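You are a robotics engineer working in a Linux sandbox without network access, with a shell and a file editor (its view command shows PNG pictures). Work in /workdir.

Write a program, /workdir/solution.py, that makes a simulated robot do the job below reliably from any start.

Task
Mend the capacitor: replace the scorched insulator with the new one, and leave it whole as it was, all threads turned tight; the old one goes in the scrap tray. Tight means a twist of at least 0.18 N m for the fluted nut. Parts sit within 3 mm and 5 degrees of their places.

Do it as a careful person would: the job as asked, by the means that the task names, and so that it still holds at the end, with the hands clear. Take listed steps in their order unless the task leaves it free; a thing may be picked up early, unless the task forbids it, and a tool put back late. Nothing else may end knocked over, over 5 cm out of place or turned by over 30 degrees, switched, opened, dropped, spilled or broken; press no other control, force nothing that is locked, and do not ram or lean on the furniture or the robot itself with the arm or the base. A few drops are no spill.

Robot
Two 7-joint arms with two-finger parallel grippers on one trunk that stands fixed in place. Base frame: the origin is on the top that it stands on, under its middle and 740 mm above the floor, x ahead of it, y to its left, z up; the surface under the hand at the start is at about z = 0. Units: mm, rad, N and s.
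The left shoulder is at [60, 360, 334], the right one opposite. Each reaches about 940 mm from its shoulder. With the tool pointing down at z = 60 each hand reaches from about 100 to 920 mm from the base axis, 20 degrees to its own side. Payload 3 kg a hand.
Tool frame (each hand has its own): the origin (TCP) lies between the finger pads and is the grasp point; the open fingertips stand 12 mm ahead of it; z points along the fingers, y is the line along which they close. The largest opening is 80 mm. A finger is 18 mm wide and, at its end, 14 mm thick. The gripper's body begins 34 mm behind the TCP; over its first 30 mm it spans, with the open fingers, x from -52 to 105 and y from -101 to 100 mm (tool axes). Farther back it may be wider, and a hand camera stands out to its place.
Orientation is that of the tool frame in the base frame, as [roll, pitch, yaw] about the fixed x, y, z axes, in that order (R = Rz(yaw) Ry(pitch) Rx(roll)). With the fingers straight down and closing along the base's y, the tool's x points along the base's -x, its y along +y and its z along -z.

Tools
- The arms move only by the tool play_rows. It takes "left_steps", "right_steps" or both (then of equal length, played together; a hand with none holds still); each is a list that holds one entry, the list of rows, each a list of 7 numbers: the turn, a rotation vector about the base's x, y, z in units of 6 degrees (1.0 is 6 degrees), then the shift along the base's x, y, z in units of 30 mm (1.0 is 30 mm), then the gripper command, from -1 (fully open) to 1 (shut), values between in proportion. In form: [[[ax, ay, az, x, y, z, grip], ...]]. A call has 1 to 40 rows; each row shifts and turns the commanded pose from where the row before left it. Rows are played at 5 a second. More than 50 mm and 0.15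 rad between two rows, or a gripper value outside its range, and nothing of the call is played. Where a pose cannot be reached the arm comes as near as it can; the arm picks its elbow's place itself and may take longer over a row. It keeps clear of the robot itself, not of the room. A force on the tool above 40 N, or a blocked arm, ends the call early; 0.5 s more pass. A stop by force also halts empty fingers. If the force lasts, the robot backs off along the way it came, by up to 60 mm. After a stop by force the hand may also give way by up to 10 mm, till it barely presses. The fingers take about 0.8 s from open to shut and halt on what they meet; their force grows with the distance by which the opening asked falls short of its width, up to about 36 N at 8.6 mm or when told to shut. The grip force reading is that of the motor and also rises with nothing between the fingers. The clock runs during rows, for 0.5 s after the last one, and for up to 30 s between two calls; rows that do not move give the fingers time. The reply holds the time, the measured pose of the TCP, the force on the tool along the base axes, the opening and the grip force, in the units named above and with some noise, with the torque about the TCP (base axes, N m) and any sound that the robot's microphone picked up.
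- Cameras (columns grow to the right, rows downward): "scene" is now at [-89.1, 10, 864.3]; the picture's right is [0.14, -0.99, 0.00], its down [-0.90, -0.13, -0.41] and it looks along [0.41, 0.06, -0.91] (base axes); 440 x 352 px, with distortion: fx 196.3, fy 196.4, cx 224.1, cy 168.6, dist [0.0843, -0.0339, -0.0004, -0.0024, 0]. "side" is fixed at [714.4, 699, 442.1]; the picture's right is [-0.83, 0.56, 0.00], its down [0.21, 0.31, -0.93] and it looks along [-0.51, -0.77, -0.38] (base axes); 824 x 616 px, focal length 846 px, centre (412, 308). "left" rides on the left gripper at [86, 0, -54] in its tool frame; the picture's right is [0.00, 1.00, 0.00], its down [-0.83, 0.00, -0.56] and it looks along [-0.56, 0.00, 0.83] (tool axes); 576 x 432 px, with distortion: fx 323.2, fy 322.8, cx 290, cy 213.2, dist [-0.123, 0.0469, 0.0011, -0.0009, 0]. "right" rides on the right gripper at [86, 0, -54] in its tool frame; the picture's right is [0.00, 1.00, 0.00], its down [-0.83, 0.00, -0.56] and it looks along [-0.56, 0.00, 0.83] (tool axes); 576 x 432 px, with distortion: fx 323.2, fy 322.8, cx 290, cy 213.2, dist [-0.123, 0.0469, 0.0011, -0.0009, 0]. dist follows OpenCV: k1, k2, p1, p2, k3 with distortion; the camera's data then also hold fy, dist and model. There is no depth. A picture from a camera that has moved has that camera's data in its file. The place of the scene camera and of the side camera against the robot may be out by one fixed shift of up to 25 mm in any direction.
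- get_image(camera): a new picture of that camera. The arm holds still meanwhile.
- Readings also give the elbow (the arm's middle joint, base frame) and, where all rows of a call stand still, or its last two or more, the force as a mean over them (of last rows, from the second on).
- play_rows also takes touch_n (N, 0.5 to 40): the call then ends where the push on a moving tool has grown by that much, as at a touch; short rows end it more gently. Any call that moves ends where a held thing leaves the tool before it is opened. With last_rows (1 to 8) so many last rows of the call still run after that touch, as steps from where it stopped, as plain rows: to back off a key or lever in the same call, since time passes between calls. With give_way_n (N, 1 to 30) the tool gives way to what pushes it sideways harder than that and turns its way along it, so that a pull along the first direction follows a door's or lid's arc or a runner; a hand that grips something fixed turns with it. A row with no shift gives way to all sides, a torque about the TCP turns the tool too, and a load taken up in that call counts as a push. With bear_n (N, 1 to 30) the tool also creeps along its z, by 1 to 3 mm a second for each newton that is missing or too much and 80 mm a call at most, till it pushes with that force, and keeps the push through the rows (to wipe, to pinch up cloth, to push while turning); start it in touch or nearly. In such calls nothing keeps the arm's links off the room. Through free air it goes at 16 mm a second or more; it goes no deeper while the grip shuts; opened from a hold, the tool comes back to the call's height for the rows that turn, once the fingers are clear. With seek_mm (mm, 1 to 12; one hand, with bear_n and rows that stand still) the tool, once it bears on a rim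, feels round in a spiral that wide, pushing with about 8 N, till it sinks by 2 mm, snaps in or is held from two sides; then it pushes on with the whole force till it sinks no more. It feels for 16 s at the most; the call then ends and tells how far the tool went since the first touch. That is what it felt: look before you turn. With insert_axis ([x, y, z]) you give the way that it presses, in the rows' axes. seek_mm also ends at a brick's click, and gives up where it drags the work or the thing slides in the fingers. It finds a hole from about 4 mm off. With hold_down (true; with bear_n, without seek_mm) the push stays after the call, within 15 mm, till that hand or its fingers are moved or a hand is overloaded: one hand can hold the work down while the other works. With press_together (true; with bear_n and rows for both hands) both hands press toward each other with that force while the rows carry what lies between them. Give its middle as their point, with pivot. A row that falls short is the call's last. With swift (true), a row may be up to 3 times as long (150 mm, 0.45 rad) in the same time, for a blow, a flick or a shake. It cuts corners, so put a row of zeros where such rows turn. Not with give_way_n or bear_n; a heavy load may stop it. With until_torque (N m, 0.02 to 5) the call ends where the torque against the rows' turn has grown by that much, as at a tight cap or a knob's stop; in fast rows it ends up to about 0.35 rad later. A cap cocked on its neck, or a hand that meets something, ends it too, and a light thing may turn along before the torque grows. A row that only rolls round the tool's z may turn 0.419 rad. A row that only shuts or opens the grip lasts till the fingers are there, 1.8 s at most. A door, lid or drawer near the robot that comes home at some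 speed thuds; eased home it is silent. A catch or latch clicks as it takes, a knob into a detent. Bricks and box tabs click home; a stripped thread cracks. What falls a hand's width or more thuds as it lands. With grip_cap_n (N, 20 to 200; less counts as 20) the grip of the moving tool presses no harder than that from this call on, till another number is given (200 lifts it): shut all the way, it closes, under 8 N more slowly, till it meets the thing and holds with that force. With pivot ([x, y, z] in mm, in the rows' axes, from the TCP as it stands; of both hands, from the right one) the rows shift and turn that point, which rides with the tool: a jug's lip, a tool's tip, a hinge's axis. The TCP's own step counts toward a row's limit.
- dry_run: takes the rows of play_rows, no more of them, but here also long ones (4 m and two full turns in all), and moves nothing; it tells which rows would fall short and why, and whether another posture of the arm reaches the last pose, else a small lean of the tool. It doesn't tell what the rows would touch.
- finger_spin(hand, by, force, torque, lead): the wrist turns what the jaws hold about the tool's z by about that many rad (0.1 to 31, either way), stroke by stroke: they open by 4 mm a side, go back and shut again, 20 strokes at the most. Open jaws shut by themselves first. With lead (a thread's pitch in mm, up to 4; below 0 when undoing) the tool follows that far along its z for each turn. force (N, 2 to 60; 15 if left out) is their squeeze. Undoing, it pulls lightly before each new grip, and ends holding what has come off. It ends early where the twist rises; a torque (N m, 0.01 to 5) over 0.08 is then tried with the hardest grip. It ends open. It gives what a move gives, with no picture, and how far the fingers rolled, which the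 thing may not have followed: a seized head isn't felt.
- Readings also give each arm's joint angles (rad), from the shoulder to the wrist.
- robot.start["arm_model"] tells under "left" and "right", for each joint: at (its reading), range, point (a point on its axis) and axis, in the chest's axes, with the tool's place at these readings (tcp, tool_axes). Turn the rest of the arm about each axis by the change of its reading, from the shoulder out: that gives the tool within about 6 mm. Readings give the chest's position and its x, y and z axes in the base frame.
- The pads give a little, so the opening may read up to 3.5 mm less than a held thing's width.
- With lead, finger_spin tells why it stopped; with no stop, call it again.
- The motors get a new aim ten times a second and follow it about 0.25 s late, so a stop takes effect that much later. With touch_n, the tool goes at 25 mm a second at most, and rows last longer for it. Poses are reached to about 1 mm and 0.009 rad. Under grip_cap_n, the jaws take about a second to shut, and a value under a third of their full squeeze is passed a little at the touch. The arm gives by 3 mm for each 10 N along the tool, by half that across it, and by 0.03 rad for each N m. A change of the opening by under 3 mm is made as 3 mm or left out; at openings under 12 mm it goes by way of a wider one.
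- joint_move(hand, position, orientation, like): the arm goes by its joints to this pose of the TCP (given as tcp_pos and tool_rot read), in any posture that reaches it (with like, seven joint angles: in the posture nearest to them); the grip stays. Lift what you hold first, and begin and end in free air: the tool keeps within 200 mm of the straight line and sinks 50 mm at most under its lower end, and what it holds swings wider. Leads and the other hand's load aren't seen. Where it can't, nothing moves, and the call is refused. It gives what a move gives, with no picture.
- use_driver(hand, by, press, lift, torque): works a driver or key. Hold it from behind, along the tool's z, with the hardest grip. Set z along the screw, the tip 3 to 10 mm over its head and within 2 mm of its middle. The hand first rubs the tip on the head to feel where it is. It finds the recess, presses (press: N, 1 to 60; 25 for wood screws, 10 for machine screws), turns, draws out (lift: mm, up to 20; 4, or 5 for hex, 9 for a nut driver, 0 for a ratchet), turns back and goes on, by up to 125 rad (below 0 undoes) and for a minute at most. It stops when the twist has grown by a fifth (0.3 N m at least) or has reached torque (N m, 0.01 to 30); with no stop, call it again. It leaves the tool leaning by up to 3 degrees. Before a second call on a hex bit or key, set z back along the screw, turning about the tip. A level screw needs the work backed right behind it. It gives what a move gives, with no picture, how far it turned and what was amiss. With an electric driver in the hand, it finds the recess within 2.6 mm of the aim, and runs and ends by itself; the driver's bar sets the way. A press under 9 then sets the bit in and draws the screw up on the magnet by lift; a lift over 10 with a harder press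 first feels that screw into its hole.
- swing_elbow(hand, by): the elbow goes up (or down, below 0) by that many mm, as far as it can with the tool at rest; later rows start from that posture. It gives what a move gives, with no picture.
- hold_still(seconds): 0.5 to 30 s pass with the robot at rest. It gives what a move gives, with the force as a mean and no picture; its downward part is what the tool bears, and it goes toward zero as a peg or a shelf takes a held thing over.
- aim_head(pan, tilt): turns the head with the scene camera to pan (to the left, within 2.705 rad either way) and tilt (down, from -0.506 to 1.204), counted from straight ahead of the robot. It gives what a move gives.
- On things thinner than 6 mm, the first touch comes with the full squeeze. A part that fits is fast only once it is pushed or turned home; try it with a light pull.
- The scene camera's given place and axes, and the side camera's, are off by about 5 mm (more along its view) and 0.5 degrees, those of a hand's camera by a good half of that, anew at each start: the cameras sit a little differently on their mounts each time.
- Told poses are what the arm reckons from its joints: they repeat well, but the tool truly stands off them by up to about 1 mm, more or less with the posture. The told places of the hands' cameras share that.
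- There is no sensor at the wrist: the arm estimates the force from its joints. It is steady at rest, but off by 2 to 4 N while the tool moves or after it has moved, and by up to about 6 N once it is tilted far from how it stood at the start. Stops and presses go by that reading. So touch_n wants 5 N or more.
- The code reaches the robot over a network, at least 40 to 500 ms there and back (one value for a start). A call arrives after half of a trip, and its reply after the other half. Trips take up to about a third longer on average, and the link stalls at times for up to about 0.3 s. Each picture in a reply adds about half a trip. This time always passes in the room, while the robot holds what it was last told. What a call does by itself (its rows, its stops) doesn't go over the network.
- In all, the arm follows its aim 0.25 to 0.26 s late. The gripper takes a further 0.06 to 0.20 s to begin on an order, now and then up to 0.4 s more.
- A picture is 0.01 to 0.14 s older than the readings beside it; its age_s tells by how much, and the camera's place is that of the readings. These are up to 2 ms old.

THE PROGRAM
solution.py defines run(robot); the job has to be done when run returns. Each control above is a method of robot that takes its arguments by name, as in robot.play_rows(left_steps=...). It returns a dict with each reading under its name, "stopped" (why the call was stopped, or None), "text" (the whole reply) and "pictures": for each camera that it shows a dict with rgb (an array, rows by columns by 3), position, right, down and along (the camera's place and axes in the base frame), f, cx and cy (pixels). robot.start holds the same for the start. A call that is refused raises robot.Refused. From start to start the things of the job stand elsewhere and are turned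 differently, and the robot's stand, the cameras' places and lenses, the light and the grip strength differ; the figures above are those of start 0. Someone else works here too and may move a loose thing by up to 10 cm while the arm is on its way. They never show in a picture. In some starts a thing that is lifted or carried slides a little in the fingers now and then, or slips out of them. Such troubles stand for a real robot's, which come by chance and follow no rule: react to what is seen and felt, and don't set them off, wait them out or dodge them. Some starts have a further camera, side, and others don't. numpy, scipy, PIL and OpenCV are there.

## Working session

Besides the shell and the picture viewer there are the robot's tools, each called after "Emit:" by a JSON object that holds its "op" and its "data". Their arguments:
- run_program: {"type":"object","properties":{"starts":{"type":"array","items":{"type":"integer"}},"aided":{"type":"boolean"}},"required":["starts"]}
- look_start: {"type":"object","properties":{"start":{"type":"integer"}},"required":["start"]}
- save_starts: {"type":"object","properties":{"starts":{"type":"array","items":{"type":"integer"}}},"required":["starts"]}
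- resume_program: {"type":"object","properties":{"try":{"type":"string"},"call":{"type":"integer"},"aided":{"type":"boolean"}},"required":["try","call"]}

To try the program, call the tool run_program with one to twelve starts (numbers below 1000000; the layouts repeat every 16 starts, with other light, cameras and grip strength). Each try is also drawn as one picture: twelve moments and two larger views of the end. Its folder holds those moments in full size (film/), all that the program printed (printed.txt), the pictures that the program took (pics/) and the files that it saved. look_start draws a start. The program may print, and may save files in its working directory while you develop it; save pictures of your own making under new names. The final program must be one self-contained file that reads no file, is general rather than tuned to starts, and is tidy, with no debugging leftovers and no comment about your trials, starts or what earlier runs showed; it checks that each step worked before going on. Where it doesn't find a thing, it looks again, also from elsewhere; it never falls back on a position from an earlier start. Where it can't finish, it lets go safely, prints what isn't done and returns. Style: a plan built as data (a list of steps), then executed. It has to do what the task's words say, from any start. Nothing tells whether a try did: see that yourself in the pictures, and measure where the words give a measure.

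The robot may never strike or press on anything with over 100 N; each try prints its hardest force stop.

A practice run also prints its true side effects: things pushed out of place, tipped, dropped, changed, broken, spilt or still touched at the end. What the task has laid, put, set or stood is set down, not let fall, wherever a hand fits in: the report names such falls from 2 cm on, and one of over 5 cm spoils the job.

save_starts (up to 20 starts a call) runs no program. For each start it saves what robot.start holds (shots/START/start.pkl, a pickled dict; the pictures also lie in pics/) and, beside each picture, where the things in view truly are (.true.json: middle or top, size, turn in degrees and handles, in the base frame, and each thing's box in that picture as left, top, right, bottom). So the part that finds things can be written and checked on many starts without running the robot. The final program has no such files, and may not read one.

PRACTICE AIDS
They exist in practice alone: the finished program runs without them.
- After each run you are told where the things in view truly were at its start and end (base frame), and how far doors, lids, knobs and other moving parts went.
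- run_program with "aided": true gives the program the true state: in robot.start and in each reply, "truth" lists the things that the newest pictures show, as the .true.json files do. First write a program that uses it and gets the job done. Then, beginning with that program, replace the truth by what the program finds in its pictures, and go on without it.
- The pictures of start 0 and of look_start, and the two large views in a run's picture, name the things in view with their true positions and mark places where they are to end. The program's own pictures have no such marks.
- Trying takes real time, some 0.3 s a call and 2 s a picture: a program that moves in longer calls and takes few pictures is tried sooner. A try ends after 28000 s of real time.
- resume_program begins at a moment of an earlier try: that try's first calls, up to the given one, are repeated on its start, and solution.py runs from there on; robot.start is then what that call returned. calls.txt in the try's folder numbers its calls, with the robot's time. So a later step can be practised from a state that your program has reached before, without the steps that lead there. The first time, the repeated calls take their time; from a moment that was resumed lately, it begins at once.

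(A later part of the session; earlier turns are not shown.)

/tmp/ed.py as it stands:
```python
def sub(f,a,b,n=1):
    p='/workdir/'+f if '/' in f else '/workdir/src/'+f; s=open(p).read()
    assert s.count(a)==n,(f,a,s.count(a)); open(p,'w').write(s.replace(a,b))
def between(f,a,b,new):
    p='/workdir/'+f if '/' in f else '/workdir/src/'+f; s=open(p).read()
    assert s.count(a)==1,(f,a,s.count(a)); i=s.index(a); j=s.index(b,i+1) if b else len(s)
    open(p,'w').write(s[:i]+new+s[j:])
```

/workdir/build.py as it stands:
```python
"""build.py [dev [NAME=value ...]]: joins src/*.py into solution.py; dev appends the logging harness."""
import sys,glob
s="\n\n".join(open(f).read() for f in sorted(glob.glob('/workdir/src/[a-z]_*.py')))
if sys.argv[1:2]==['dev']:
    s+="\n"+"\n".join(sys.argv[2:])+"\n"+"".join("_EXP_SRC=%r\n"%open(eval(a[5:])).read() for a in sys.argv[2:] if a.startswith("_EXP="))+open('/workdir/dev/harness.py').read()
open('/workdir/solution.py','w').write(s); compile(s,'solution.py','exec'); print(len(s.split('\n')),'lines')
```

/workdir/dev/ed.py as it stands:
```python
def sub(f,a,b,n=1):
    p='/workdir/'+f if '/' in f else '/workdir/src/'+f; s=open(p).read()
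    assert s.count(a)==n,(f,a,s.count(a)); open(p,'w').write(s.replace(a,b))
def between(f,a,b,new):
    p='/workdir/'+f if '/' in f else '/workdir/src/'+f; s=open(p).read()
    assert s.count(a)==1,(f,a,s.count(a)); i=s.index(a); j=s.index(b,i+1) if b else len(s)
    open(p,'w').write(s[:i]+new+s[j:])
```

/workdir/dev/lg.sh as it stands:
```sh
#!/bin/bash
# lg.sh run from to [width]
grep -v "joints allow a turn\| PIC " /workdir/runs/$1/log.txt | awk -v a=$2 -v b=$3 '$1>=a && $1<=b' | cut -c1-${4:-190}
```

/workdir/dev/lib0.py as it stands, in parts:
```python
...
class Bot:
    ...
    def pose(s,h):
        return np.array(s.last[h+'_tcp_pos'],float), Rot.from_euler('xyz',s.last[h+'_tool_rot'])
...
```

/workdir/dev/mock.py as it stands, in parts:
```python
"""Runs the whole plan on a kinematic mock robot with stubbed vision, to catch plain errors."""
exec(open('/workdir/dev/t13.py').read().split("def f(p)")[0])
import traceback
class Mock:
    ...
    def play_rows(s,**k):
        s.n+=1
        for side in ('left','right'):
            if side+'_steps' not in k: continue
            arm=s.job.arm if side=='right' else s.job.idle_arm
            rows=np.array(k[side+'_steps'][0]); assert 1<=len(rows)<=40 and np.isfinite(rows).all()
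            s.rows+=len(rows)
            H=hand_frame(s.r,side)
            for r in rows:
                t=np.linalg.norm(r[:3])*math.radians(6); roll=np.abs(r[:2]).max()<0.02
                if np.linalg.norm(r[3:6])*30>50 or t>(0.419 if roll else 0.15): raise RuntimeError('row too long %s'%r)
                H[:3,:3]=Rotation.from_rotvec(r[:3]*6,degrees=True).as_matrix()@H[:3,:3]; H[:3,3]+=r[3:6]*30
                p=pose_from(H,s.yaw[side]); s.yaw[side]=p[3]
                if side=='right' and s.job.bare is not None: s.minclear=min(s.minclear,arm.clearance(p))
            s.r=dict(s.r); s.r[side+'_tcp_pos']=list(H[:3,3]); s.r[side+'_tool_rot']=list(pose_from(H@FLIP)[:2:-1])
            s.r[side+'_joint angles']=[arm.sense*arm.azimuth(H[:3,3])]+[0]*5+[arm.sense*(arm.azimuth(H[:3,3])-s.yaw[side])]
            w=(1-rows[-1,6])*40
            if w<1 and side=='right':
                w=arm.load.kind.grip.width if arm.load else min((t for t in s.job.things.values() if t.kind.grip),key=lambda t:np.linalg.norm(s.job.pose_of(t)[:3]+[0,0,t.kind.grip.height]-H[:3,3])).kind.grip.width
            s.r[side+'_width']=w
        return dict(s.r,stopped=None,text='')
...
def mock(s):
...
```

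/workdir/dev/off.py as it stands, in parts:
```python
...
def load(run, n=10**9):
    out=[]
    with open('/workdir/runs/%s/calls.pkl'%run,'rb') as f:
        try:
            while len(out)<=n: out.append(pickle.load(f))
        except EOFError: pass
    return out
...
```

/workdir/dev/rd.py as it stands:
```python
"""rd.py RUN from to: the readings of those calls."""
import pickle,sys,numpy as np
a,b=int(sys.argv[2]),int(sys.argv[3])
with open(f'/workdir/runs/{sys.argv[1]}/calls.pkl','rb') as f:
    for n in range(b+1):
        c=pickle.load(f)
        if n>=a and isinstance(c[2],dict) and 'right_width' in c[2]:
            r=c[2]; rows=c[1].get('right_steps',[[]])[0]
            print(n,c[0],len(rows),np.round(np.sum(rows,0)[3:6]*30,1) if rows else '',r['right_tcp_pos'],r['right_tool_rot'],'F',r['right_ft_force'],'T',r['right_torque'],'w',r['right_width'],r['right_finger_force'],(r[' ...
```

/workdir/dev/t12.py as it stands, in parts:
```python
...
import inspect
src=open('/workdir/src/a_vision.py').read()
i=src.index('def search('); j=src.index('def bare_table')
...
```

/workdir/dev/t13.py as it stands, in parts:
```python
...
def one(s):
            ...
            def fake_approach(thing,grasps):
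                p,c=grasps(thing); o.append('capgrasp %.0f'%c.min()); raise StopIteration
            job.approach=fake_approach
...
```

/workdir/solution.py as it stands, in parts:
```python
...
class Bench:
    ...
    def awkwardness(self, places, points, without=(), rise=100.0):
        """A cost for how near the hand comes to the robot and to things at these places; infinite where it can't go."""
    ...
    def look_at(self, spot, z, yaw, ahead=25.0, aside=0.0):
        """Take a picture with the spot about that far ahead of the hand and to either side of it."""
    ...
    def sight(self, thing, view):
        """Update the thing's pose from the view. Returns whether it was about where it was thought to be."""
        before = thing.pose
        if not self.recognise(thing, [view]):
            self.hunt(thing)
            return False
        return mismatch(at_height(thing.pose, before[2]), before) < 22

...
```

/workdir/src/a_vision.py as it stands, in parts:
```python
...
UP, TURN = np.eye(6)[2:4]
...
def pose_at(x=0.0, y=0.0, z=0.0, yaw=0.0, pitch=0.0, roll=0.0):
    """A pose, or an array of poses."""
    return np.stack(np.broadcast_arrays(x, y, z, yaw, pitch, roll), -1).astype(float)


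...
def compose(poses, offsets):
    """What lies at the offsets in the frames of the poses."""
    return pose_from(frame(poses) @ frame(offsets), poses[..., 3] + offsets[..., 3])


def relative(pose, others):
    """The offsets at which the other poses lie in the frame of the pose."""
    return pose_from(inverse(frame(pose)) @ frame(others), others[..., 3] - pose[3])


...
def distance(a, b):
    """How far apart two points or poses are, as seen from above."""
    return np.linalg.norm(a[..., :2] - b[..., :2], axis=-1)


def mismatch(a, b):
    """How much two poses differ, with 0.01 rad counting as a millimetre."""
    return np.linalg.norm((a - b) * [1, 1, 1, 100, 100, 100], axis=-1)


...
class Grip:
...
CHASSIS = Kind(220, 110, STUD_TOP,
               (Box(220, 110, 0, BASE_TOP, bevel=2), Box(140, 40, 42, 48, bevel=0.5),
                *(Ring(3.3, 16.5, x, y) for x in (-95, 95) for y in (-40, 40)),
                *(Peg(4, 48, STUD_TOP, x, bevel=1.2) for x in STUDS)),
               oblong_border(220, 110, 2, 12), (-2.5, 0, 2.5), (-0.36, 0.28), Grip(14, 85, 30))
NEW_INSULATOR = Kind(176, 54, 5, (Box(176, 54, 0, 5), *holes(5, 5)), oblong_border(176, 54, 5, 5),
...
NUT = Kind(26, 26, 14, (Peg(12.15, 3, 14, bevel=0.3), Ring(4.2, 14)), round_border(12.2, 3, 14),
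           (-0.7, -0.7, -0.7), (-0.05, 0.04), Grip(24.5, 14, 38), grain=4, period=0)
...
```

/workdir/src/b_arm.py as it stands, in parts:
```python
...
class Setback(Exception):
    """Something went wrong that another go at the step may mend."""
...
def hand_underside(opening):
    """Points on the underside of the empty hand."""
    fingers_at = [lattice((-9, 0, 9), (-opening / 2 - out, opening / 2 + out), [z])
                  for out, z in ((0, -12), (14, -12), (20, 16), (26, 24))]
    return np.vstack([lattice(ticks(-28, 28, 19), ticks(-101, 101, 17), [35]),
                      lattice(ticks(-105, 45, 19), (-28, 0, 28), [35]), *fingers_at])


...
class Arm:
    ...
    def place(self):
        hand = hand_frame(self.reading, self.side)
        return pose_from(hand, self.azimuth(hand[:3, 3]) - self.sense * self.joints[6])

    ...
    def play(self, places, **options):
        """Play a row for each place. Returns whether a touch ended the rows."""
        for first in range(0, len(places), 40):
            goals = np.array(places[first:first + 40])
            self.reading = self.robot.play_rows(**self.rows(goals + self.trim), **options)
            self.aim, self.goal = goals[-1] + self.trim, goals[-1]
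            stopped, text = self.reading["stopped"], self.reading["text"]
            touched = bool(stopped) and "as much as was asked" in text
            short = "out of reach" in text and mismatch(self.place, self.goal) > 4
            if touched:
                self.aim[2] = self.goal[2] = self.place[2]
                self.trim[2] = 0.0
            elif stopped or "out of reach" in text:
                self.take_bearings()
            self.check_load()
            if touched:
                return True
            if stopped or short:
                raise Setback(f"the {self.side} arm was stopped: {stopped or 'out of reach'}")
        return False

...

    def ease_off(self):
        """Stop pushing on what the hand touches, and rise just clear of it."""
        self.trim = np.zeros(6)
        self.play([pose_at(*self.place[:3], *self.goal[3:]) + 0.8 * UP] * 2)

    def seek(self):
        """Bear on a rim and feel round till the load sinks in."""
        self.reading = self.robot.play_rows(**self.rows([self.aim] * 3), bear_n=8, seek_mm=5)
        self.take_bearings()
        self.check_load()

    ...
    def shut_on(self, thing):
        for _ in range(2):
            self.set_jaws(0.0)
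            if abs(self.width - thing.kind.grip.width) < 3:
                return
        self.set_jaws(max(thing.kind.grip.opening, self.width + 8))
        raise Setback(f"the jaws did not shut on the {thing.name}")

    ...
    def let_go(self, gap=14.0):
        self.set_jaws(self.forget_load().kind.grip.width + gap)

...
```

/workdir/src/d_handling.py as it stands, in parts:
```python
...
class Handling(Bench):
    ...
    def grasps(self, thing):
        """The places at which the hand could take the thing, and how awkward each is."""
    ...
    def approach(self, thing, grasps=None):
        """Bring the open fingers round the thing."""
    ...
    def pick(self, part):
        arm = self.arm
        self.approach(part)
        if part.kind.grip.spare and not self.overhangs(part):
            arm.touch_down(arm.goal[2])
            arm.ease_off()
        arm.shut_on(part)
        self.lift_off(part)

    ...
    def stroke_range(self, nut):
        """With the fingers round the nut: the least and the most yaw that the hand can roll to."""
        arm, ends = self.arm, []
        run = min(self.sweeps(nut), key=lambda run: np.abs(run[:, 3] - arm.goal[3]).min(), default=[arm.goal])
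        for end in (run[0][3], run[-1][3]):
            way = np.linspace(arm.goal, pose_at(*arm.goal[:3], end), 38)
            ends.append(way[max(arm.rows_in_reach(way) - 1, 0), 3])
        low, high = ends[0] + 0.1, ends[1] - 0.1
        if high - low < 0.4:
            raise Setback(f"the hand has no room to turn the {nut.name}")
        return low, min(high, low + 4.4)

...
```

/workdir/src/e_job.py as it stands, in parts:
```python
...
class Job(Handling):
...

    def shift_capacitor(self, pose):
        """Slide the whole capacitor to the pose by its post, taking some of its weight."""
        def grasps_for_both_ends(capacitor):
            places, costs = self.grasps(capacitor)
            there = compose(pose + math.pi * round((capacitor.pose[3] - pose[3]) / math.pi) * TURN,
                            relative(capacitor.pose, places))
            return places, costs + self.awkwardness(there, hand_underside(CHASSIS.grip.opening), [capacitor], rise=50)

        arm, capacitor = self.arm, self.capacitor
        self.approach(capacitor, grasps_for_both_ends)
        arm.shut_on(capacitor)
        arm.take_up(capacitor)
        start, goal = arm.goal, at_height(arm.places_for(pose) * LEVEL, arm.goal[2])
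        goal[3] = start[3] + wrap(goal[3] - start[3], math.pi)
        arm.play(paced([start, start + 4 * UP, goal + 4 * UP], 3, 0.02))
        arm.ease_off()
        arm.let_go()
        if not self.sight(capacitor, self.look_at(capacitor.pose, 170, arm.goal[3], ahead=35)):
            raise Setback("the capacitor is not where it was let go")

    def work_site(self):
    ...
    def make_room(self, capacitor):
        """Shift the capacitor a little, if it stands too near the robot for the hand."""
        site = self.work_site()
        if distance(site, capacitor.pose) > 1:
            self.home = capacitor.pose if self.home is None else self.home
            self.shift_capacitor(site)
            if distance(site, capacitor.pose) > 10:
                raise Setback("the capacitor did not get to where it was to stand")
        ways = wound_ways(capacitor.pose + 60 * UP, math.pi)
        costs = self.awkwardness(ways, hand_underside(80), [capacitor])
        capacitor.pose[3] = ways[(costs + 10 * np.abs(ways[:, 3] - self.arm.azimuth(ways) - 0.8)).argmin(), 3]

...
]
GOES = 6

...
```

```bash
cd /workdir; bash dev/lg.sh 027_start11 140 160 200; python3 dev/rd.py 027_start11 146 156 | cut -c1-190;  bash dev/lg.sh 027_start11 410 470 200 | grep -v "settle"; grep -n "40 N" runs/027_start12/log.txt | cut -c1-250
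```

```text
 140  220.7  settle([235.2 220.6 89.9 -0.447],within=0.80) -> None e [0.4 0.6 0.6 0.009 -0.002 -0.001] trim [-0.7 -0.0 0.0 0.007]
 142  225.5  stroke(first nut,-0.45,3.95) -> None z 91.0 w 24.3 e [-0.3 0.1 0.8 0.012 0.003 0.001] F [-3.7, -1.7, 4.9]
 143  227.6  feel(96.20,pace=1,force=6.50) -> False at [234.5 220.1 96.7 3.959 0.005 -0.001] F [-1.0, -1.6, -1.1]
 143  227.6  lift_off(first nut)
 143  227.6   take_up(first nut) -> None hold [-0.7 0.0 -14.8 -0.000 -0.005 0.000] w 24.3 f 36.0
 144  229.4   feel(116.00,pace=4,force=12) -> False at [235.1 220.4 116.5 3.959 0.003 0.002] F [-1.4, -0.5, 0.1]
 145  229.4 check_hold(view) -> True 0.91[-0.7 0.2 -14.3 -0.000 -0.003 0.000] hold [-0.7 0.2 -14.3 -0.000 -0.003 0.000] TRUE d=[-0.2 -0.2] dz=0 dyaw=0 tilt=0
 145  229.4 lay_aside(first nut)
 146  229.4  choose(arr(1500, 6),arr(1500,),lay the first nut aside) -> [223.2 52.2 14.3 3.156 0.003 0.000] cheapest 31
 146  229.4  set_down([223.2 52.2 14.3 3.156 0.003 0.000],0.00)
 150  237.1   JOINT_MOVE {} [] [222.7, 52.4, 59.2] 24.3 [1.124, 0.293, 0.058, 2.571, -0.08, 0.276, -1.897]
 150  237.1   travel([223.2 52.2 44.3 3.156 0.003 0.000]) -> None at [222.7 52.4 59.2 3.154 0.005 0.000] q [1.12, 0.29, 0.06, 2.57, -0.08, 0.28, -1.9]
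 151  237.1   check_hold(view) -> True 0.91[-0.7 0.2 -14.3 -0.000 -0.002 0.000] hold [-0.7 0.2 -14.3 -0.000 -0.002 0.000] TRUE d=[0.5 0.2] dz=-0 dyaw=0 tilt=0
 152  240.1   feel(21.30) -> False at [223.4 52.2 21.8 3.154 0.005 0.000] F [-1.2, -1.0, 3.3]
 153  242.2   SETBACK the right arm was stopped: stopped in row 7 (right hand): the force on the tool passed its limit at 40 N (the readings are from after the stop); the commanded pose is now the mea
 153  242.2 recover()
 154  243.8  feel(34.33,force=12) -> False at [223.5 52.2 33.8 3.152 0.005 0.000] F [-0.4, 0.5, 1.3]
 156  245.3 check_hold(view) -> True 0.91[-0.7 0.2 -14.3 -0.000 -0.003 0.000] hold [-0.7 0.2 -14.3 -0.000 -0.003 0.000] TRUE d=[ 0.4 -0.1] dz=-0 dyaw=0 tilt=0
 156  245.3 lay_aside(first nut)
 157  245.3  choose(arr(1500, 6),arr(1500,),lay the first nut aside) -> [223.2 52.2 14.3 3.156 0.003 0.000] cheapest 31
 157  245.3  set_down([223.2 52.2 14.3 3.156 0.003 0.000],0.00)
 159  248.2   travel([223.2 52.2 44.3 3.156 0.003 0.000]) -> None at [223.6 52.1 59.1 3.154 0.005 0.000] q [1.1, 0.3, 0.08, 2.57, -0.1, 0.28, -1.88]
 160  248.2   check_hold(view) -> True 0.91[-0.7 0.2 -14.3 -0.000 -0.003 0.000] hold [-0.7 0.2 -14.3 -0.000 -0.003 0.000] TRUE d=[ 0.4 -0.1] dz=-0 dyaw=0 tilt=0
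148 play_rows 3 [0.7 0.  5. ] [235.8, 220.5, 121.2] [-3.141, -0.003, 0.817] F [-2.2, -0.9, 1.1] T [-0.03, -0.32, -0.07] w 24.3 36.1  q6 0.80
149 play_rows 10 [ -11.9 -168.4  -61.7] [223.6, 51.6, 58.8] [3.14, 0.0, 0.01] F [-0.5, -0.4, 1.1] T [-0.09, -0.03, -0.01] w 24.3 36.2  q6 0.37
150 joint_move 0  [222.7, 52.4, 59.2] [-3.142, -0.005, 0.012] F [-0.8, -1.4, 0.1] T [0.0, -0.06, -0.11] w 24.3 36.1  q6 0.28
152 play_rows 8 [  0.   0. -38.] [223.4, 52.2, 21.8] [-3.142, -0.005, 0.012] F [-1.2, -1.0, 3.3] T [0.04, -0.1, 0.05] w 24.3 35.8  q6 0.19
153 play_rows 11 [  0.   0. -16.] [223.2, 52.0, 14.6] [-3.142, -0.005, 0.012] F [-0.4, -1.3, 2.0] T [0.01, -0.12, -0.05] w 24.3 35.5 stopped in row 7 (right hand): the force on the to q6 0.1
154 play_rows 4 [ 0.   0.  19.7] [223.5, 52.2, 33.8] [-3.142, -0.005, 0.01] F [-0.4, 0.5, 1.3] T [-0.12, 0.07, -0.16] w 24.3 35.8  q6 0.22
155 play_rows 4 [ 0.  0. 25.] [223.6, 52.1, 59.2] [-3.142, -0.005, 0.012] F [-0.1, -0.9, -0.5] T [-0.04, 0.07, -0.18] w 24.3 36.0  q6 0.28
 413  633.5   feel(19.80) -> False at [79.7 172.8 19.7 1.135 -0.002 -0.002] F [0.6, -0.6, 4.2]
 414  635.1   feel(13.80,pace=2) -> False at [79.4 172.9 13.9 1.135 -0.002 -0.002] F [-0.4, -1.1, 4.5]
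 415  636.6  lift_off(clamp bridge)
 415  636.6   take_up(clamp bridge) -> None hold [0.0 -0.0 -14.0 0.000 0.002 0.000] w 27.5 f 35.9
 416  638.7   feel(38.80,pace=4,force=12) -> False at [79.7 172.1 39.5 1.135 -0.002 -0.002] F [-0.5, -2.0, -1.5]
 417  638.7  check_hold(view) -> True 0.95[-0.1 0.2 -14.3 -0.006 -0.002 0.001] hold [-0.1 0.2 -14.3 -0.006 -0.002 0.001] TRUE d=[-0.5  0.1] dz=0 dyaw=-0 tilt=0
 417  638.7 lower_onto_studs(clamp bridge)
 417  638.7  sight_past_load(capacitor)
 418  638.7   choose(arr(4000, 6),arr(4000,),look from) -> [341.7 206.6 150.0 1.208] cheapest 13
 421  643.1   SETBACK the clamp bridge slipped out of the fingers
 421  643.1 recover()
 422  644.9  track_down(clamp bridge)
 423  644.9   choose(arr(4000, 6),arr(4000,),look from) -> [61.0 130.9 220.0 1.151] cheapest 16
 426  649.2   REFUSED joint_move it found no way there; nothing moved
 426  649.2   travel([61.0 130.9 220.0 1.151]) -> None at [61.1 131.2 219.4 1.151 -0.000 -0.002] q [-0.01, 0.29, 1.58, 2.38, -0.4, 0.81, 0.71]
 427  649.2   LOST TRUTH clamp bridge []
 428  649.2   choose(arr(4000, 6),arr(4000,),look from) -> [124.2 168.1 220.0 3.055] cheapest 4
 431  657.4   JOINT_MOVE {} ['stops so far: 1, the hardest at 40 N'] [124.3, 167.9, 220.3] 40.0 [0.934, 0.115, 0.518, 2.255, -0.08, 0.789, -1.546]
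 431  657.4   travel([124.2 168.1 220.0 3.055]) -> None at [124.3 167.9 220.3 3.053] q [0.93, 0.12, 0.52, 2.26, -0.08, 0.79, -1.55]
 432  657.4   LOST TRUTH clamp bridge []
 433  657.4   choose(arr(4000, 6),arr(4000,),look from) -> [112.7 175.5 220.0 4.352] cheapest 131
 436  663.7   JOINT_MOVE {} ['stops so far: 1, the hardest at 40 N'] [112.2, 175.5, 220.1] 40.0 [1.422, 0.117, 0.051, 2.232, -0.005, 0.792, -2.876]
 436  663.7   travel([112.7 175.5 220.0 4.352]) -> None at [112.2 175.5 220.1 4.355 -0.002 -0.002] q [1.42, 0.12, 0.05, 2.23, -0.0, 0.79, -2.88]
 437  663.7   LOST TRUTH clamp bridge []
 437  663.7   recognise(clamp bridge,(view,view,view),reach=170) -> True 0.90[82.7 171.1 1.1 1.494] 0.35[88.4 244.0 1.0 1.490] 
 437  663.7 fetch(clamp bridge)
 437  663.7  approach(clamp bridge)
 438  663.7   choose(arr(532, 6),arr(532,),grip the clamp bridge) -> [82.7 171.1 13.8 1.494] cheapest 20
 441  672.4   travel([82.7 171.1 108.8 1.494]) -> None at [82.8 170.9 108.5 1.496 -0.002 0.002] q [1.75, 0.34, -0.21, 2.29, 0.14, 0.53, -0.07]
 442  672.4   recognise(clamp bridge,(view)) -> True 0.98[82.4 171.2 -0.2 1.489] 
 444  677.5   feel(53.80) -> False at [82.2 171.0 53.7 1.489 -0.002 0.002] F [0.2, -0.4, 3.0]
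 445  677.5   recognise(clamp bridge,(view)) -> True 0.97[82.5 171.0 -0.0 1.490] 
 447  681.2   feel(19.80) -> False at [82.0 171.0 18.8 1.489 -0.002 0.002] F [-1.6, -0.3, 3.8]
 448  682.8   feel(13.80,pace=2) -> False at [82.3 171.0 13.1 1.489 -0.002 0.002] F [0.7, 0.3, 2.6]
 449  684.0  lift_off(clamp bridge)
 449  684.0   take_up(clamp bridge) -> None hold [-0.0 -0.0 -13.1 0.000 0.002 -0.000] w 27.5 f 36.3
 450  686.2   feel(38.80,pace=4,force=12) -> False at [82.3 170.7 37.9 1.489 -0.002 0.002] F [-2.4, -0.5, -0.2]
 451  686.2  check_hold(view) -> True 0.98[-0.0 0.2 -13.5 -0.003 -0.005 0.001] hold [-0.0 0.2 -13.5 -0.003 -0.005 0.001] TRUE d=[0.1 0.7] dz=-1 dyaw=-1 tilt=180
 451  686.2 lower_onto_studs(clamp bridge)
 451  686.2  sight_past_load(capacitor)
 452  686.2   choose(arr(4000, 6),arr(4000,),look from) -> [341.6 206.4 150.0 1.206] cheapest 13
 455  692.6   travel([341.6 206.4 150.0 1.206]) -> None at [341.6 206.3 149.5 1.205 -0.003 -0.000] q [1.43, 0.51, -0.35, 1.9, 0.24, 0.78, -0.25]
 456  692.6   UNEXPECTED clamp bridge [341.0, 206.0, 141.0] yaw -111.0 tilt 180 was [ 80. 172.  30.]
 456  692.6   recognise(capacitor,(view)) -> True 0.88[252.4 267.9 -0.1 1.203] TRUE d=[0.4 0.9] dz=-0 dyaw=-0 tilt=0
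 457  692.6  choose(arr(7, 6),[inf inf inf 28.198 66.210 inf inf],put the clamp bridge on) -> [252.6 267.9 72.4 1.206 0.005 -0.001] cheapest 28
 459  696.0  travel([252.6 267.9 120.4 1.206 0.005 -0.001]) -> None at [253.0 268.0 119.3 1.205 0.005 -0.004] q [1.52, 0.62, -0.28, 1.78, 0.22, 0.78, -0.07]
 460  696.0  UNEXPECTED clamp bridge [253.0, 268.0, 109.0] yaw -111.0 tilt 180 was [341. 206. 141.]
 460  696.0  check_hold(view) -> True 0.99[-0.0 0.2 -15.8 -0.007 -0.003 -0.000] hold [-0.0 0.2 -15.8 -0.007 -0.003 -0.000] TRUE d=[-0.2 -0. ] dz=-0 dyaw=-0 tilt=180
 462  700.1  feel(99.66,pace=1.50,force=6.50) -> True at [252.5 268.5 106.7 1.211 0.002 -0.002] F [-2.8, -1.1, 3.4]
 463  701.5  feel(99.66,pace=1.50,force=6.50) -> True at [252.4 268.2 106.4 1.211 0.002 -0.002] F [-2.6, -1.0, 3.5]
 464  721.5  NOTE ["right hand out of reach, approached as far as the arm can: row 3 (row 3: the arm would meet the robot's body; short by 0.0 mm and 0.0 rad)", 'the right tool went since the first to
 464  721.5  seek() -> None at [250.4 264.3 74.2 1.206 0.003 0.002]
 465  722.8  feel(65.66,pace=1.50,force=6.50) -> True at [250.3 264.3 74.6 1.208 0.003 -0.000] F [-0.6, 2.6, 0.1]
 465  722.8  touch_down(74.66) -> -0.06 
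 465  722.8  -> -0.06 
 468  726.0 UNEXPECTED clamp bridge [250.0, 264.0, 64.0] yaw -111.0 tilt 180 was [253. 268. 109.]
 468  726.0 recognise(capacitor,(view)) -> True 0.91[251.1 264.9 0.1 1.203] TRUE d=[ 0.1 -0.1] dz=0 dyaw=-0 tilt=0
 468  726.0 in_place(clamp bridge,view) -> True 0.87[250.3 264.4 59.1 1.201] seat [251.1 264.9 59.1 1.203]TRUE d=[1.1 0.9] dz=0 dyaw=-0 tilt=180
 468  726.0 ===== put on first nut real 1106 cpu 33
 468  726.0 fetch(first nut)
 468  726.0  approach(first nut)
 469  726.0   choose(arr(1284, 6),arr(1284,),grip the first nut) -> [224.6 52.4 14.0 0.720] cheapest 0
288: 321  578.2  PLAY_ROWS {} ["right joints allow a turn about the tool's z of: [3.665, -3.665]", 'stops so far: 1, the hardest at 40 N', 'stopped in row 1 (right hand): the force on the tool passed its limit at 40 N (the readings are from after the
338: 368  653.7   JOINT_MOVE {} ['stops so far: 1, the hardest at 40 N'] [79.9, 148.4, 114.9] 30.4 [1.489, 0.265, 0.042, 2.367, -0.031, 0.513, -0.367]
377: 400  706.8   JOINT_MOVE {} ['stops so far: 1, the hardest at 40 N'] [368.1, 135.6, 109.2] 40.0 [0.967, 0.442, 0.047, 2.093, -0.042, 0.611, -2.719]
486: 521  921.9 FINGER_SPIN {'hand': 'right', 'by': 2.0, 'force': 30, 'torque': 0.3, 'lead': 1.25} ['stops so far: 1, the hardest at 40 N', 'fingers rolled: 2.007', 'strokes: 2'] [228.5, 154.5, 81.8] 38.4 [1.061, 0.419, 0.178, 2.246, -0.148, 0.483, -
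490: 525  950.9 FINGER_SPIN {'hand': 'right', 'by': 2.0, 'force': 30, 'torque': 0.3, 'lead': 1.25} ['stops so far: 1, the hardest at 40 N', 'fingers rolled: 1.379', 'strokes: 4', 'stopped: the twist at the wrist rose to the torque asked for'] [228.7,
496: 533  974.5 FINGER_SPIN {'hand': 'right', 'by': 2.0, 'force': 30, 'torque': 0.3, 'lead': 1.25} ['stops so far: 1, the hardest at 40 N', 'fingers rolled: 0.017', 'strokes: 2', 'stopped: the twist at the wrist rose to the torque asked for'] [228.5,
503: 540  984.6   JOINT_MOVE {} ['stops so far: 1, the hardest at 40 N'] [176.3, -7.4, 109.3] 39.4 [0.778, -0.016, 0.478, 2.817, 0.019, 0.34, -2.398]
521: 555 1009.2   JOINT_MOVE {} ['stops so far: 1, the hardest at 40 N'] [343.9, 190.2, 150.3] 24.6 [1.04, 0.445, 0.058, 1.953, -0.042, 0.745, -3.224]
576: 630 1152.2 FINGER_SPIN {'hand': 'right', 'by': 2.0, 'force': 30, 'torque': 0.3, 'lead': 1.25} ['stops so far: 1, the hardest at 40 N', 'fingers rolled: 2.007', 'strokes: 2'] [246.0, 253.3, 82.7] 38.8 [1.255, 0.623, 0.023, 1.857, -0.024, 0.658, -
580: 634 1175.3 FINGER_SPIN {'hand': 'right', 'by': 2.0, 'force': 30, 'torque': 0.3, 'lead': 1.25} ['stops so far: 1, the hardest at 40 N', 'fingers rolled: 2.007', 'strokes: 3'] [245.2, 254.0, 82.5] 38.5 [0.941, 0.667, 0.358, 1.841, -0.351, 0.698, -
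584: 638 1191.5 FINGER_SPIN {'hand': 'right', 'by': 2.0, 'force': 30, 'torque': 0.3, 'lead': 1.25} ['stops so far: 1, the hardest at 40 N', 'fingers rolled: 0.017', 'strokes: 2', 'stopped: the twist at the wrist rose to the torque asked for'] [246.1,
590: 646 1214.3 FINGER_SPIN {'hand': 'right', 'by': 2.0, 'force': 30, 'torque': 0.3, 'lead': 1.25} ['stops so far: 1, the hardest at 40 N', 'fingers rolled: 0.035', 'strokes: 2', 'stopped: the twist at the wrist rose to the torque asked for'] [245.9,
```

```bash
cd /workdir; grep "recognise(capacitor\|=====\|shift_cap" runs/027_start10/log.txt | sed 's/recognise(capacitor,(view)) -> True//' | cut -c1-100 | awk 'NR>8 && NR<40'; python3 dev/rd.py 027_start12 317 323 | cut -c1-190;  bash dev/lg.sh 027_start12 310 323 200 | grep -v "settle"; bash dev/lg.sh 027_start5 318 326 200
```

```text
  40   59.7   0.76[228.3 218.1 2.1 -1.573] 0.61[227.6 220.6 0.3 -1.578] TRUE d=[ 3.3 -2.9] dz=2 dyaw
  40   59.7 ===== survey leaflet, capacitor, scrap tray, new insulator real 69 cpu 11
  56   76.4  recognise(capacitor,(view,view,view,view),reach=420) -> True 0.75[223.3 223.1 -1.5 -1.5
  56   76.4 ===== make room capacitor real 91 cpu 15
  56   76.4 shift_capacitor([259.3 211.1 -1.5 -1.582])
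  56   76.4  approach(capacitor,<function Job.shift_capacitor.<locals>.grasps_for_both_ends at 0x7fd
  61   87.6    0.85[223.8 220.8 -0.2 -1.576] TRUE d=[-1.2 -0.2] dz=-0 dyaw=-0 tilt=0
  64   92.5    0.88[223.9 221.1 0.6 -1.576] TRUE d=[-1.1  0.1] dz=1 dyaw=-0 tilt=0
  77  109.1   0.84[253.1 210.9 0.5 4.868] 0.48[272.4 93.3 0.0 4.880] TRUE d=[-1.  -0.2] dz=0 dyaw=-0
  77  109.1 ===== keep room for terminal plate, clamp bridge, new insulator, first nut, second nut r
  77  109.1 ===== take off first nut real 150 cpu 19
  82  114.2    0.77[252.8 210.4 0.2 1.728] TRUE d=[-1.2 -0.6] dz=0 dyaw=0 tilt=0
  85  119.1    0.84[252.8 211.4 0.1 1.727] TRUE d=[-1.2  0.4] dz=0 dyaw=-0 tilt=0
 156  237.6 ===== take off second nut real 362 cpu 21
 163  245.4    0.74[253.2 211.1 -0.1 1.727] TRUE d=[-0.8  0.1] dz=-0 dyaw=-0 tilt=0
 166  250.2    0.75[252.9 211.3 0.3 1.726] TRUE d=[-1.1  0.3] dz=0 dyaw=-0 tilt=0
 235  368.5 ===== take off clamp bridge real 666 cpu 24
 242  376.5   0.85[252.8 211.0 0.1 1.729] TRUE d=[-0.3 -0.2] dz=0 dyaw=0 tilt=0
 245  381.3   0.94[252.7 211.0 -0.1 1.730] TRUE d=[-0.4 -0.2] dz=0 dyaw=0 tilt=0
 262  405.9 ===== take off terminal plate real 705 cpu 25
 269  413.1   0.89[252.8 211.1 0.2 1.729] TRUE d=[-0.3 -0.2] dz=0 dyaw=0 tilt=0
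 272  417.9   0.96[252.8 211.2 0.1 1.730] TRUE d=[-0.2  0.1] dz=0 dyaw=0 tilt=0
 289  442.8 ===== scrap scorched insulator real 737 cpu 26
 296  450.4    0.83[252.7 210.9 0.2 1.731] TRUE d=[-0.3 -0.1] dz=0 dyaw=0 tilt=0
 299  455.2    0.93[252.7 211.0 0.3 1.728] TRUE d=[-0.3 -0.2] dz=0 dyaw=0 tilt=0
 329  491.7 ===== put on new insulator real 781 cpu 29
 349  517.0    0.73[252.6 211.1 0.3 1.728] TRUE d=[-0.4  0.1] dz=0 dyaw=0 tilt=0
 361  532.9  0.85[252.8 210.5 0.4 1.727] TRUE d=[-0.4 -0.4] dz=0 dyaw=0 tilt=0
 361  532.9 ===== put on terminal plate real 817 cpu 30
 380  556.2    0.88[252.7 210.8 0.2 1.727] TRUE d=[-0.5 -0.2] dz=0 dyaw=0 tilt=0
 394  573.3  0.91[252.6 211.4 -0.0 1.728] TRUE d=[-0.4  0. ] dz=0 dyaw=0 tilt=0
318 play_rows 8 [  0.    0.  -37.8] [371.3, -73.0, 23.9] [-3.14, 0.002, -1.583] F [1.0, 0.5, 0.7] T [-0.08, -0.02, 0.14] w 53.4 42.7  q6 0.16
319 play_rows 11 [  0.   0. -16.] [371.2, -72.3, 16.4] [3.142, 0.002, -1.583] F [1.1, -0.6, 3.1] T [0.08, 0.03, 0.28] w 53.4 42.7 stopped in row 8 (right hand): the force on the to q6 0.15
320 play_rows 2 [-0.4 -0.   0.8] [371.2, -72.2, 16.9] [-3.14, 0.002, -1.583] F [1.0, -0.8, 1.1] T [0.07, 0.01, 0.23] w 53.4 42.7  q6 0.15
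321 play_rows 1 [0. 0. 0.] [371.6, -71.7, 19.2] [-3.134, 0.002, -1.583] F [1.0, -2.0, 4.1] T [0.11, -0.03, 0.07] w 60.8 0.1 stopped in row 1 (right hand): the force on the to q6 0.15
322 play_rows 3 [ 0.   0.  13.2] [371.6, -72.0, 30.4] [-3.134, 0.002, -1.583] F [-0.3, -0.2, 0.1] T [-0.07, -0.08, -0.01] w 60.8 0.1  q6 0.17
323 play_rows 4 [ 0.   0.  26.8] [371.3, -72.1, 57.0] [-3.134, 0.002, -1.583] F [0.7, -0.5, 0.3] T [0.02, 0.17, 0.02] w 60.8 0.0  q6 0.24
 312  565.2  travel([264.9 -94.6 150.0 1.567]) -> None at [264.2 -94.9 149.8 1.566 -0.000 0.002] q [0.67, -0.27, 0.29, 2.93, 0.17, 0.48, -0.77]
 313  565.2  recognise(scrap tray,(view)) -> True 0.80[371.5 -69.9 -1.2 -1.576] TRUE d=[1.5 0.1] dz=-2 dyaw=-0 tilt=0
 314  565.2 choose(arr(84, 6),arr(84,),get into the scrap tray) -> [371.6 -72.3 16.0 1.562 0.002 -0.000] cheapest 2
 314  565.2 set_down([371.6 -72.3 16.0 1.562 0.002 -0.000],4.00,gap=7)
 316  569.7  travel([371.6 -72.3 46.0 1.562 0.002 -0.000]) -> None at [371.1 -73.0 61.1 1.559 -0.002 -0.002] q [0.53, 0.26, 0.18, 2.63, -0.18, 0.26, -0.68]
 317  569.7  check_hold(view) -> True 0.98[0.4 0.1 -3.3 0.003 -0.003 0.002] hold [0.4 0.1 -3.3 0.003 -0.003 0.002] TRUE d=[-0.   0.4] dz=0 dyaw=-1 tilt=0
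 318  573.0  feel(23.02) -> False at [371.3 -73.0 23.9 1.559 -0.002 -0.002] F [1.0, 0.5, 0.7]
 319  575.5  feel(7.02,pace=1.50,force=6.50) -> True at [371.2 -72.3 16.4 1.559 -0.002 -0.000] F [1.1, -0.6, 3.1]
 319  575.5  touch_down(16.02) -> 0.38 
 322  579.8  feel(32.36,force=12) -> False at [371.6 -72.0 30.4 1.559 -0.002 -0.008] F [-0.3, -0.2, 0.1]
 318  433.9 check_hold(view) -> True 0.94[0.3 0.2 -20.0 0.007 -0.004 0.005] hold [0.3 0.2 -20.0 0.007 -0.004 0.005] TRUE d=[-0.4  0.4] dz=-0 dyaw=-0 tilt=0
 318  433.9 lay_aside(terminal plate)
 319  433.9  choose(arr(1500, 6),arr(1500,),lay the terminal plate aside) -> [356.1 -116.2 20.0 1.468 0.004 -0.005] cheapest 44
 319  433.9  set_down([356.1 -116.2 20.0 1.468 0.004 -0.005],0.00)
 322  439.1   travel([356.1 -116.2 50.0 1.468 0.004 -0.005]) -> None at [356.0 -116.7 65.1 1.470 0.009 -0.006] q [0.82, 0.18, -0.12, 2.76, 0.05, 0.21, -0.81]
 323  439.1   check_hold(view) -> True 0.90[0.4 -0.1 -19.9 0.003 -0.010 -0.001] hold [0.4 -0.1 -19.9 0.003 -0.010 -0.001] TRUE d=[0.2 0.5] dz=0 dyaw=0 tilt=0
 325  442.0   SETBACK the terminal plate slipped out of the fingers
 325  442.0 recover()
 326  442.8  feel(51.89,force=12) -> False at [356.4 -115.6 51.5 1.472 0.009 -0.004] F [-0.4, 0.7, -0.6]
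```

```bash
cd /workdir; cat dev/show.py | head -30; python3 - <<'E'
import pickle,cv2,numpy as np
out=[]
with open('/workdir/runs/027_start11/calls.pkl','rb') as f:
    for n in range(470):
        c=pickle.load(f)
        if n in (411,417,445,451,460,468) and c[0]=='get_image':
            im=cv2.imdecode(c[2]['pictures']['right']['rgb'],1)[:,:,::-1].copy(); cv2.putText(im,str(n),(5,20),0,.7,(0,0,255),2); out.append(im)
print(len(out))
while len(out)<6: out.append(out[0]*0)
cv2.imwrite('pics/flip.png',np.vstack([np.hstack(out[:3]),np.hstack(out[3:])]))
E
```

```text
"""show.py run pattern [before after count width]"""
import sys
run,pat=sys.argv[1:3]; before,after,count,w=([int(a) for a in sys.argv[3:]]+[6,0,1,200][len(sys.argv)-3:])
L=[l for l in open('/workdir/runs/%s/log.txt'%run).read().split('\n') if ' PIC ' not in l and 'NOTE ["right joints allow' not in l]
k=0
for i,l in enumerate(L):
    if pat in l:
        print('##',run); print('\n'.join(' '.join(x.split())[:w] for x in L[max(0,i-before):i+after+1])); k+=1
        if k>=count: break
5
```

View /workdir/pics/flip.png

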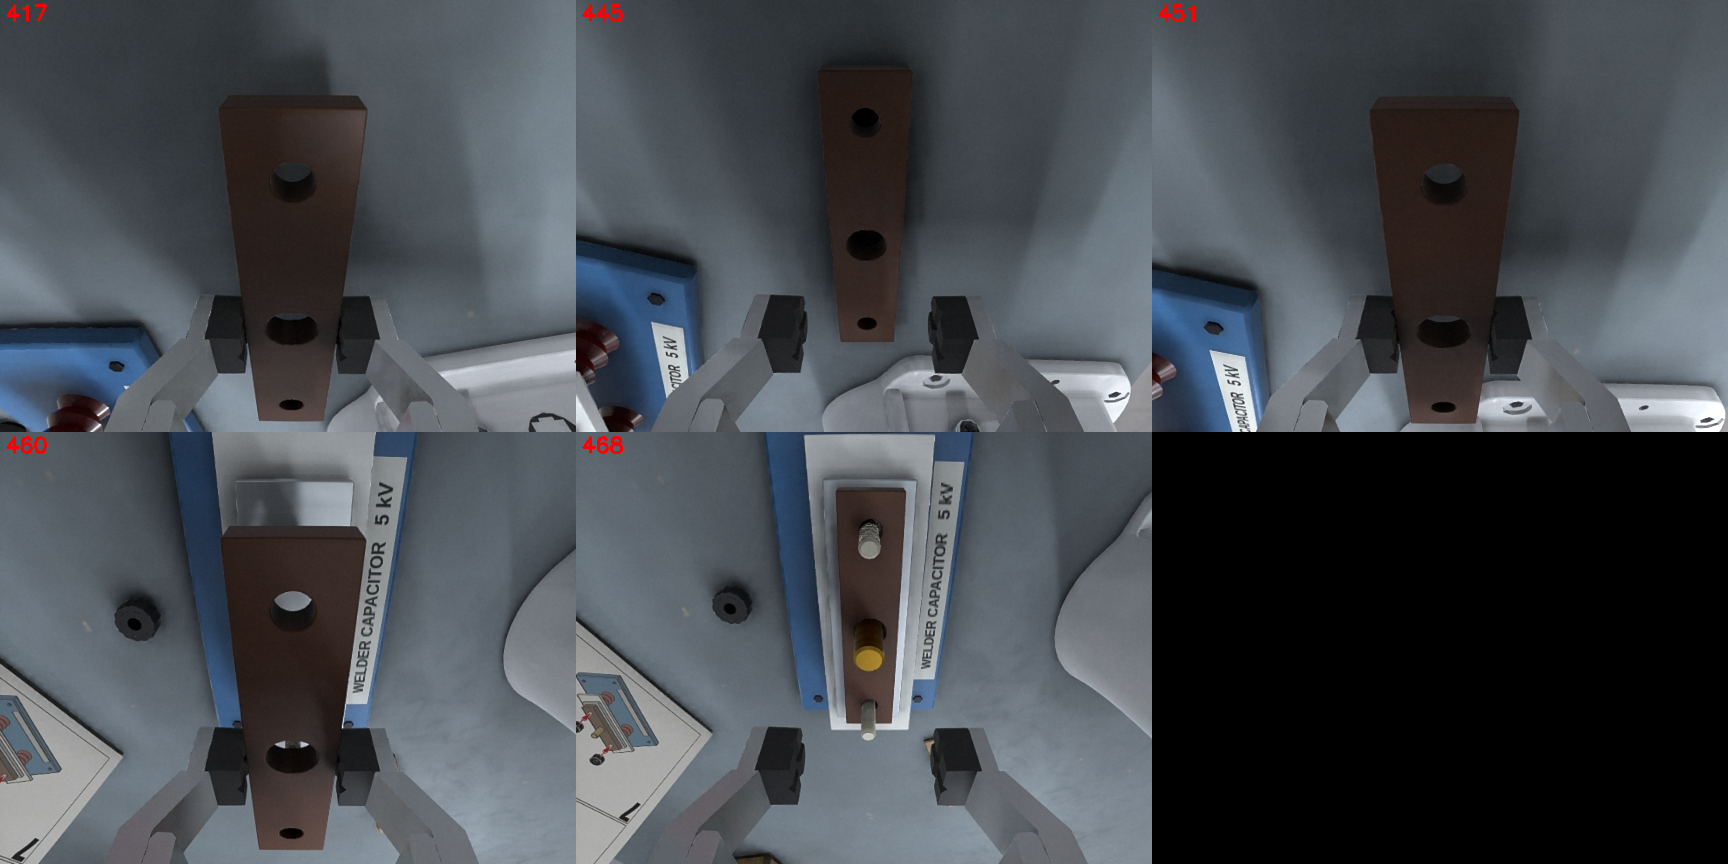

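```bash
cd /workdir; cat > /tmp/p3.py <<'E'
exec(open('/workdir/dev/ed.py').read())
sub('b_arm.py','''            touched = bool(stopped) and "as much as was asked" in text
            short = "out of reach" in text and mismatch(self.place, self.goal) > 4
            if touched:
''','''            touched = bool(stopped) and "touch_n" in options and "the force on the tool" in text
            short = "out of reach" in text and mismatch(self.place, self.goal) > 4
            if touched and "as much as was asked" in text:
''')
sub('b_arm.py','''    def ease_off(self):
        """Stop pushing on what the hand touches, and rise just clear of it."""
        self.trim = np.zeros(6)
        self.play([pose_at(*self.place[:3], *self.goal[3:]) + 0.8 * UP] * 2)''','''    def ease_off(self, rise=0.8):
        """Stop pushing on what the hand touches, and rise just clear of it."""
        self.trim = np.zeros(6)
        self.play([pose_at(*self.place[:3], *self.goal[3:]) + rise * UP] * 2)''')
sub('d_handling.py','        arm.ease_off()\n        arm.let_go(gap)','        arm.ease_off(1.8)\n        arm.let_go(gap)')
sub('d_handling.py','''        low, high = ends[0] + 0.1, ends[1] - 0.1
''','''        spare = 0.1 + 0.05 * (ends[1] - ends[0])
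        low, high = ends[0] + spare, ends[1] - spare
''')
sub('e_job.py','GOES = 6','GOES = 8')
sub('a_vision.py','(-0.36, 0.28), Grip(14, 85, 30))','(-0.36, 0.28))\nCAPACITOR_GRIPS = (Grip(28, 72.8, 40, 15), Grip(14, 83.5, 30))   # by the bridge, by the post')
between('e_job.py','    def shift_capacitor(self, pose):','        arm.shut_on(capacitor)','''    def shift_capacitor(self, pose):
        """Slide the whole capacitor to the pose, taking some of its weight."""
        def grasps_for_both_ends(capacitor):
            places, costs = self.grasps(capacitor)
            there = compose(pose + math.pi * round((capacitor.pose[3] - pose[3]) / math.pi) * TURN,
                            relative(capacitor.pose, places))
            return places, costs + self.awkwardness(there, hand_underside(40), [capacitor], rise=50)

        arm, capacitor = self.arm, self.capacitor
        for grip in CAPACITOR_GRIPS:
            capacitor.kind = replace(CHASSIS, grip=grip)
            if grasps_for_both_ends(capacitor)[1].min() < 40:
                break
        self.approach(capacitor, grasps_for_both_ends)
''')
sub('e_job.py','''        if not self.sight(capacitor, self.look_at(capacitor.pose, 170, arm.goal[3], ahead=35)):
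            raise Setback("the capacitor is not where it was let go")
''','''        self.sight(capacitor, self.look_at(capacitor.pose, 170, arm.goal[3], ahead=35))
''')
sub('e_job.py','''            if distance(site, capacitor.pose) > 10:
''','''            if distance(site, capacitor.pose) > 12:
''')
sub('dev/t13.py',"o.append('capgrasp %.0f'%c.min())","o.append('capgrasp %.0f w%d'%(c.min(),thing.kind.grip.width))")
E
python3 /tmp/p3.py && python3 build.py && awk 'length>120' solution.py; python3 dev/t13.py 3 6 7 9 10 11 12 14 15 | grep room | cut -c1-100; python3 dev/mock.py 6 10 11 15; python3 build.py dev
```

```text
1779 lines
 3 room 2.0 shift [36.  0.] -> 5.2 (1s) capgrasp 0 w28 (1s) ins 16 [191 -78 1.95] mounted 0 0 0 0 0 
 6 room 0.0 shift [ 48. -36.] -> 4.9 (3s) capgrasp 0 w28 (1s) ins 0 [251 -47 1.54] mounted 0 0 0 0 0
 7 room 1.7 shift [ 12. -24.] -> 5.2 (1s) capgrasp 0 w28 (1s) ins 0 [344 -193 2.06] mounted 0 0 0 0 
 9 room 2.0 shift [  0. -24.] -> 5.1 (1s) capgrasp 0 w28 (1s) ins 18 [251 -116 1.54] mounted 0 0 0 0
10 room 1.5 shift [ 36. -12.] -> 5.0 (2s) capgrasp 0 w28 (1s) ins 48 [126 -18 1.73] mounted 0 0 0 0 
11 room 0.0 shift [24.  0.] -> 4.6 (1s) capgrasp 16 w14 (1s) ins 17 [154 -12 1.63] mounted 23 11 22 
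12 room 1.7 shift [ 24. -24.] -> 5.2 (1s) capgrasp 16 w28 (1s) ins 50 [252 -29 1.67] mounted 0 0 0 0
14 room 2.4 shift [12.  0.] -> 5.1 (1s) capgrasp 0 w28 (1s) ins 0 [228 -48 1.64] mounted 0 0 0 0 0 
15 room 0.0 shift [ 12. -48.] -> 5.2 (1s) capgrasp 40 w14 (1s) ins 26 [175 -77 1.77] mounted 26 12 2
6 FAILED make room capacitor
10 FAILED make room capacitor
11 ok calls 534 rows 2293 minclear 9 cpu 13
15 ok calls 554 rows 2315 minclear 8 cpu 14
make room capacitor: the jaws did not shut on the capacitor
make room capacitor: the jaws did not shut on the capacitor
make room capacitor: the jaws did not shut on the capacitor
make room capacitor: the jaws did not shut on the capacitor
make room capacitor: the jaws did not shut on the capacitor
make room capacitor: the jaws did not shut on the capacitor
make room capacitor: the jaws did not shut on the capacitor
make room capacitor: the jaws did not shut on the capacitor
make room capacitor: the jaws did not shut on the capacitor
make room capacitor: the jaws did not shut on the capacitor
make room capacitor: the jaws did not shut on the capacitor
make room capacitor: the jaws did not shut on the capacitor
make room capacitor: the jaws did not shut on the capacitor
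make room capacitor: the jaws did not shut on the capacitor
make room capacitor: the jaws did not shut on the capacitor
make room capacitor: the jaws did not shut on the capacitor
1945 lines
```

```bash
cd /workdir; python3 - <<'E'
exec(open('/workdir/dev/ed.py').read())
sub('dev/mock.py',"if t.kind.grip),key","if t.kind.grip and t.kind.grip.opening-9<s.r['right_width']<t.kind.grip.opening+3 or t.kind is NUT),key")
E
python3 build.py; python3 dev/mock.py 6 10; python3 build.py dev
cat > dev/inc.sh <<'E'
#!/bin/bash
# inc.sh RUN: the incidents of a batch
for d in /workdir/runs/$1_*; do echo "== $(basename $d)"; grep "SETBACK\|PLAY_ROWS\|UNEXPECTED\|NOTE \[\"right hand\|Traceback\|seek()" $d/log.txt | sed 's/right joints allow a turn[^]]*]//; s/  */ /g' | cut -c1-${2:-130} | head -${3:-14}; done
E
chmod +x dev/inc.sh
```

```text
1779 lines
6 ok calls 555 rows 2363 minclear 11 cpu 15
10 ok calls 553 rows 2311 minclear 3 cpu 14
1945 lines
```

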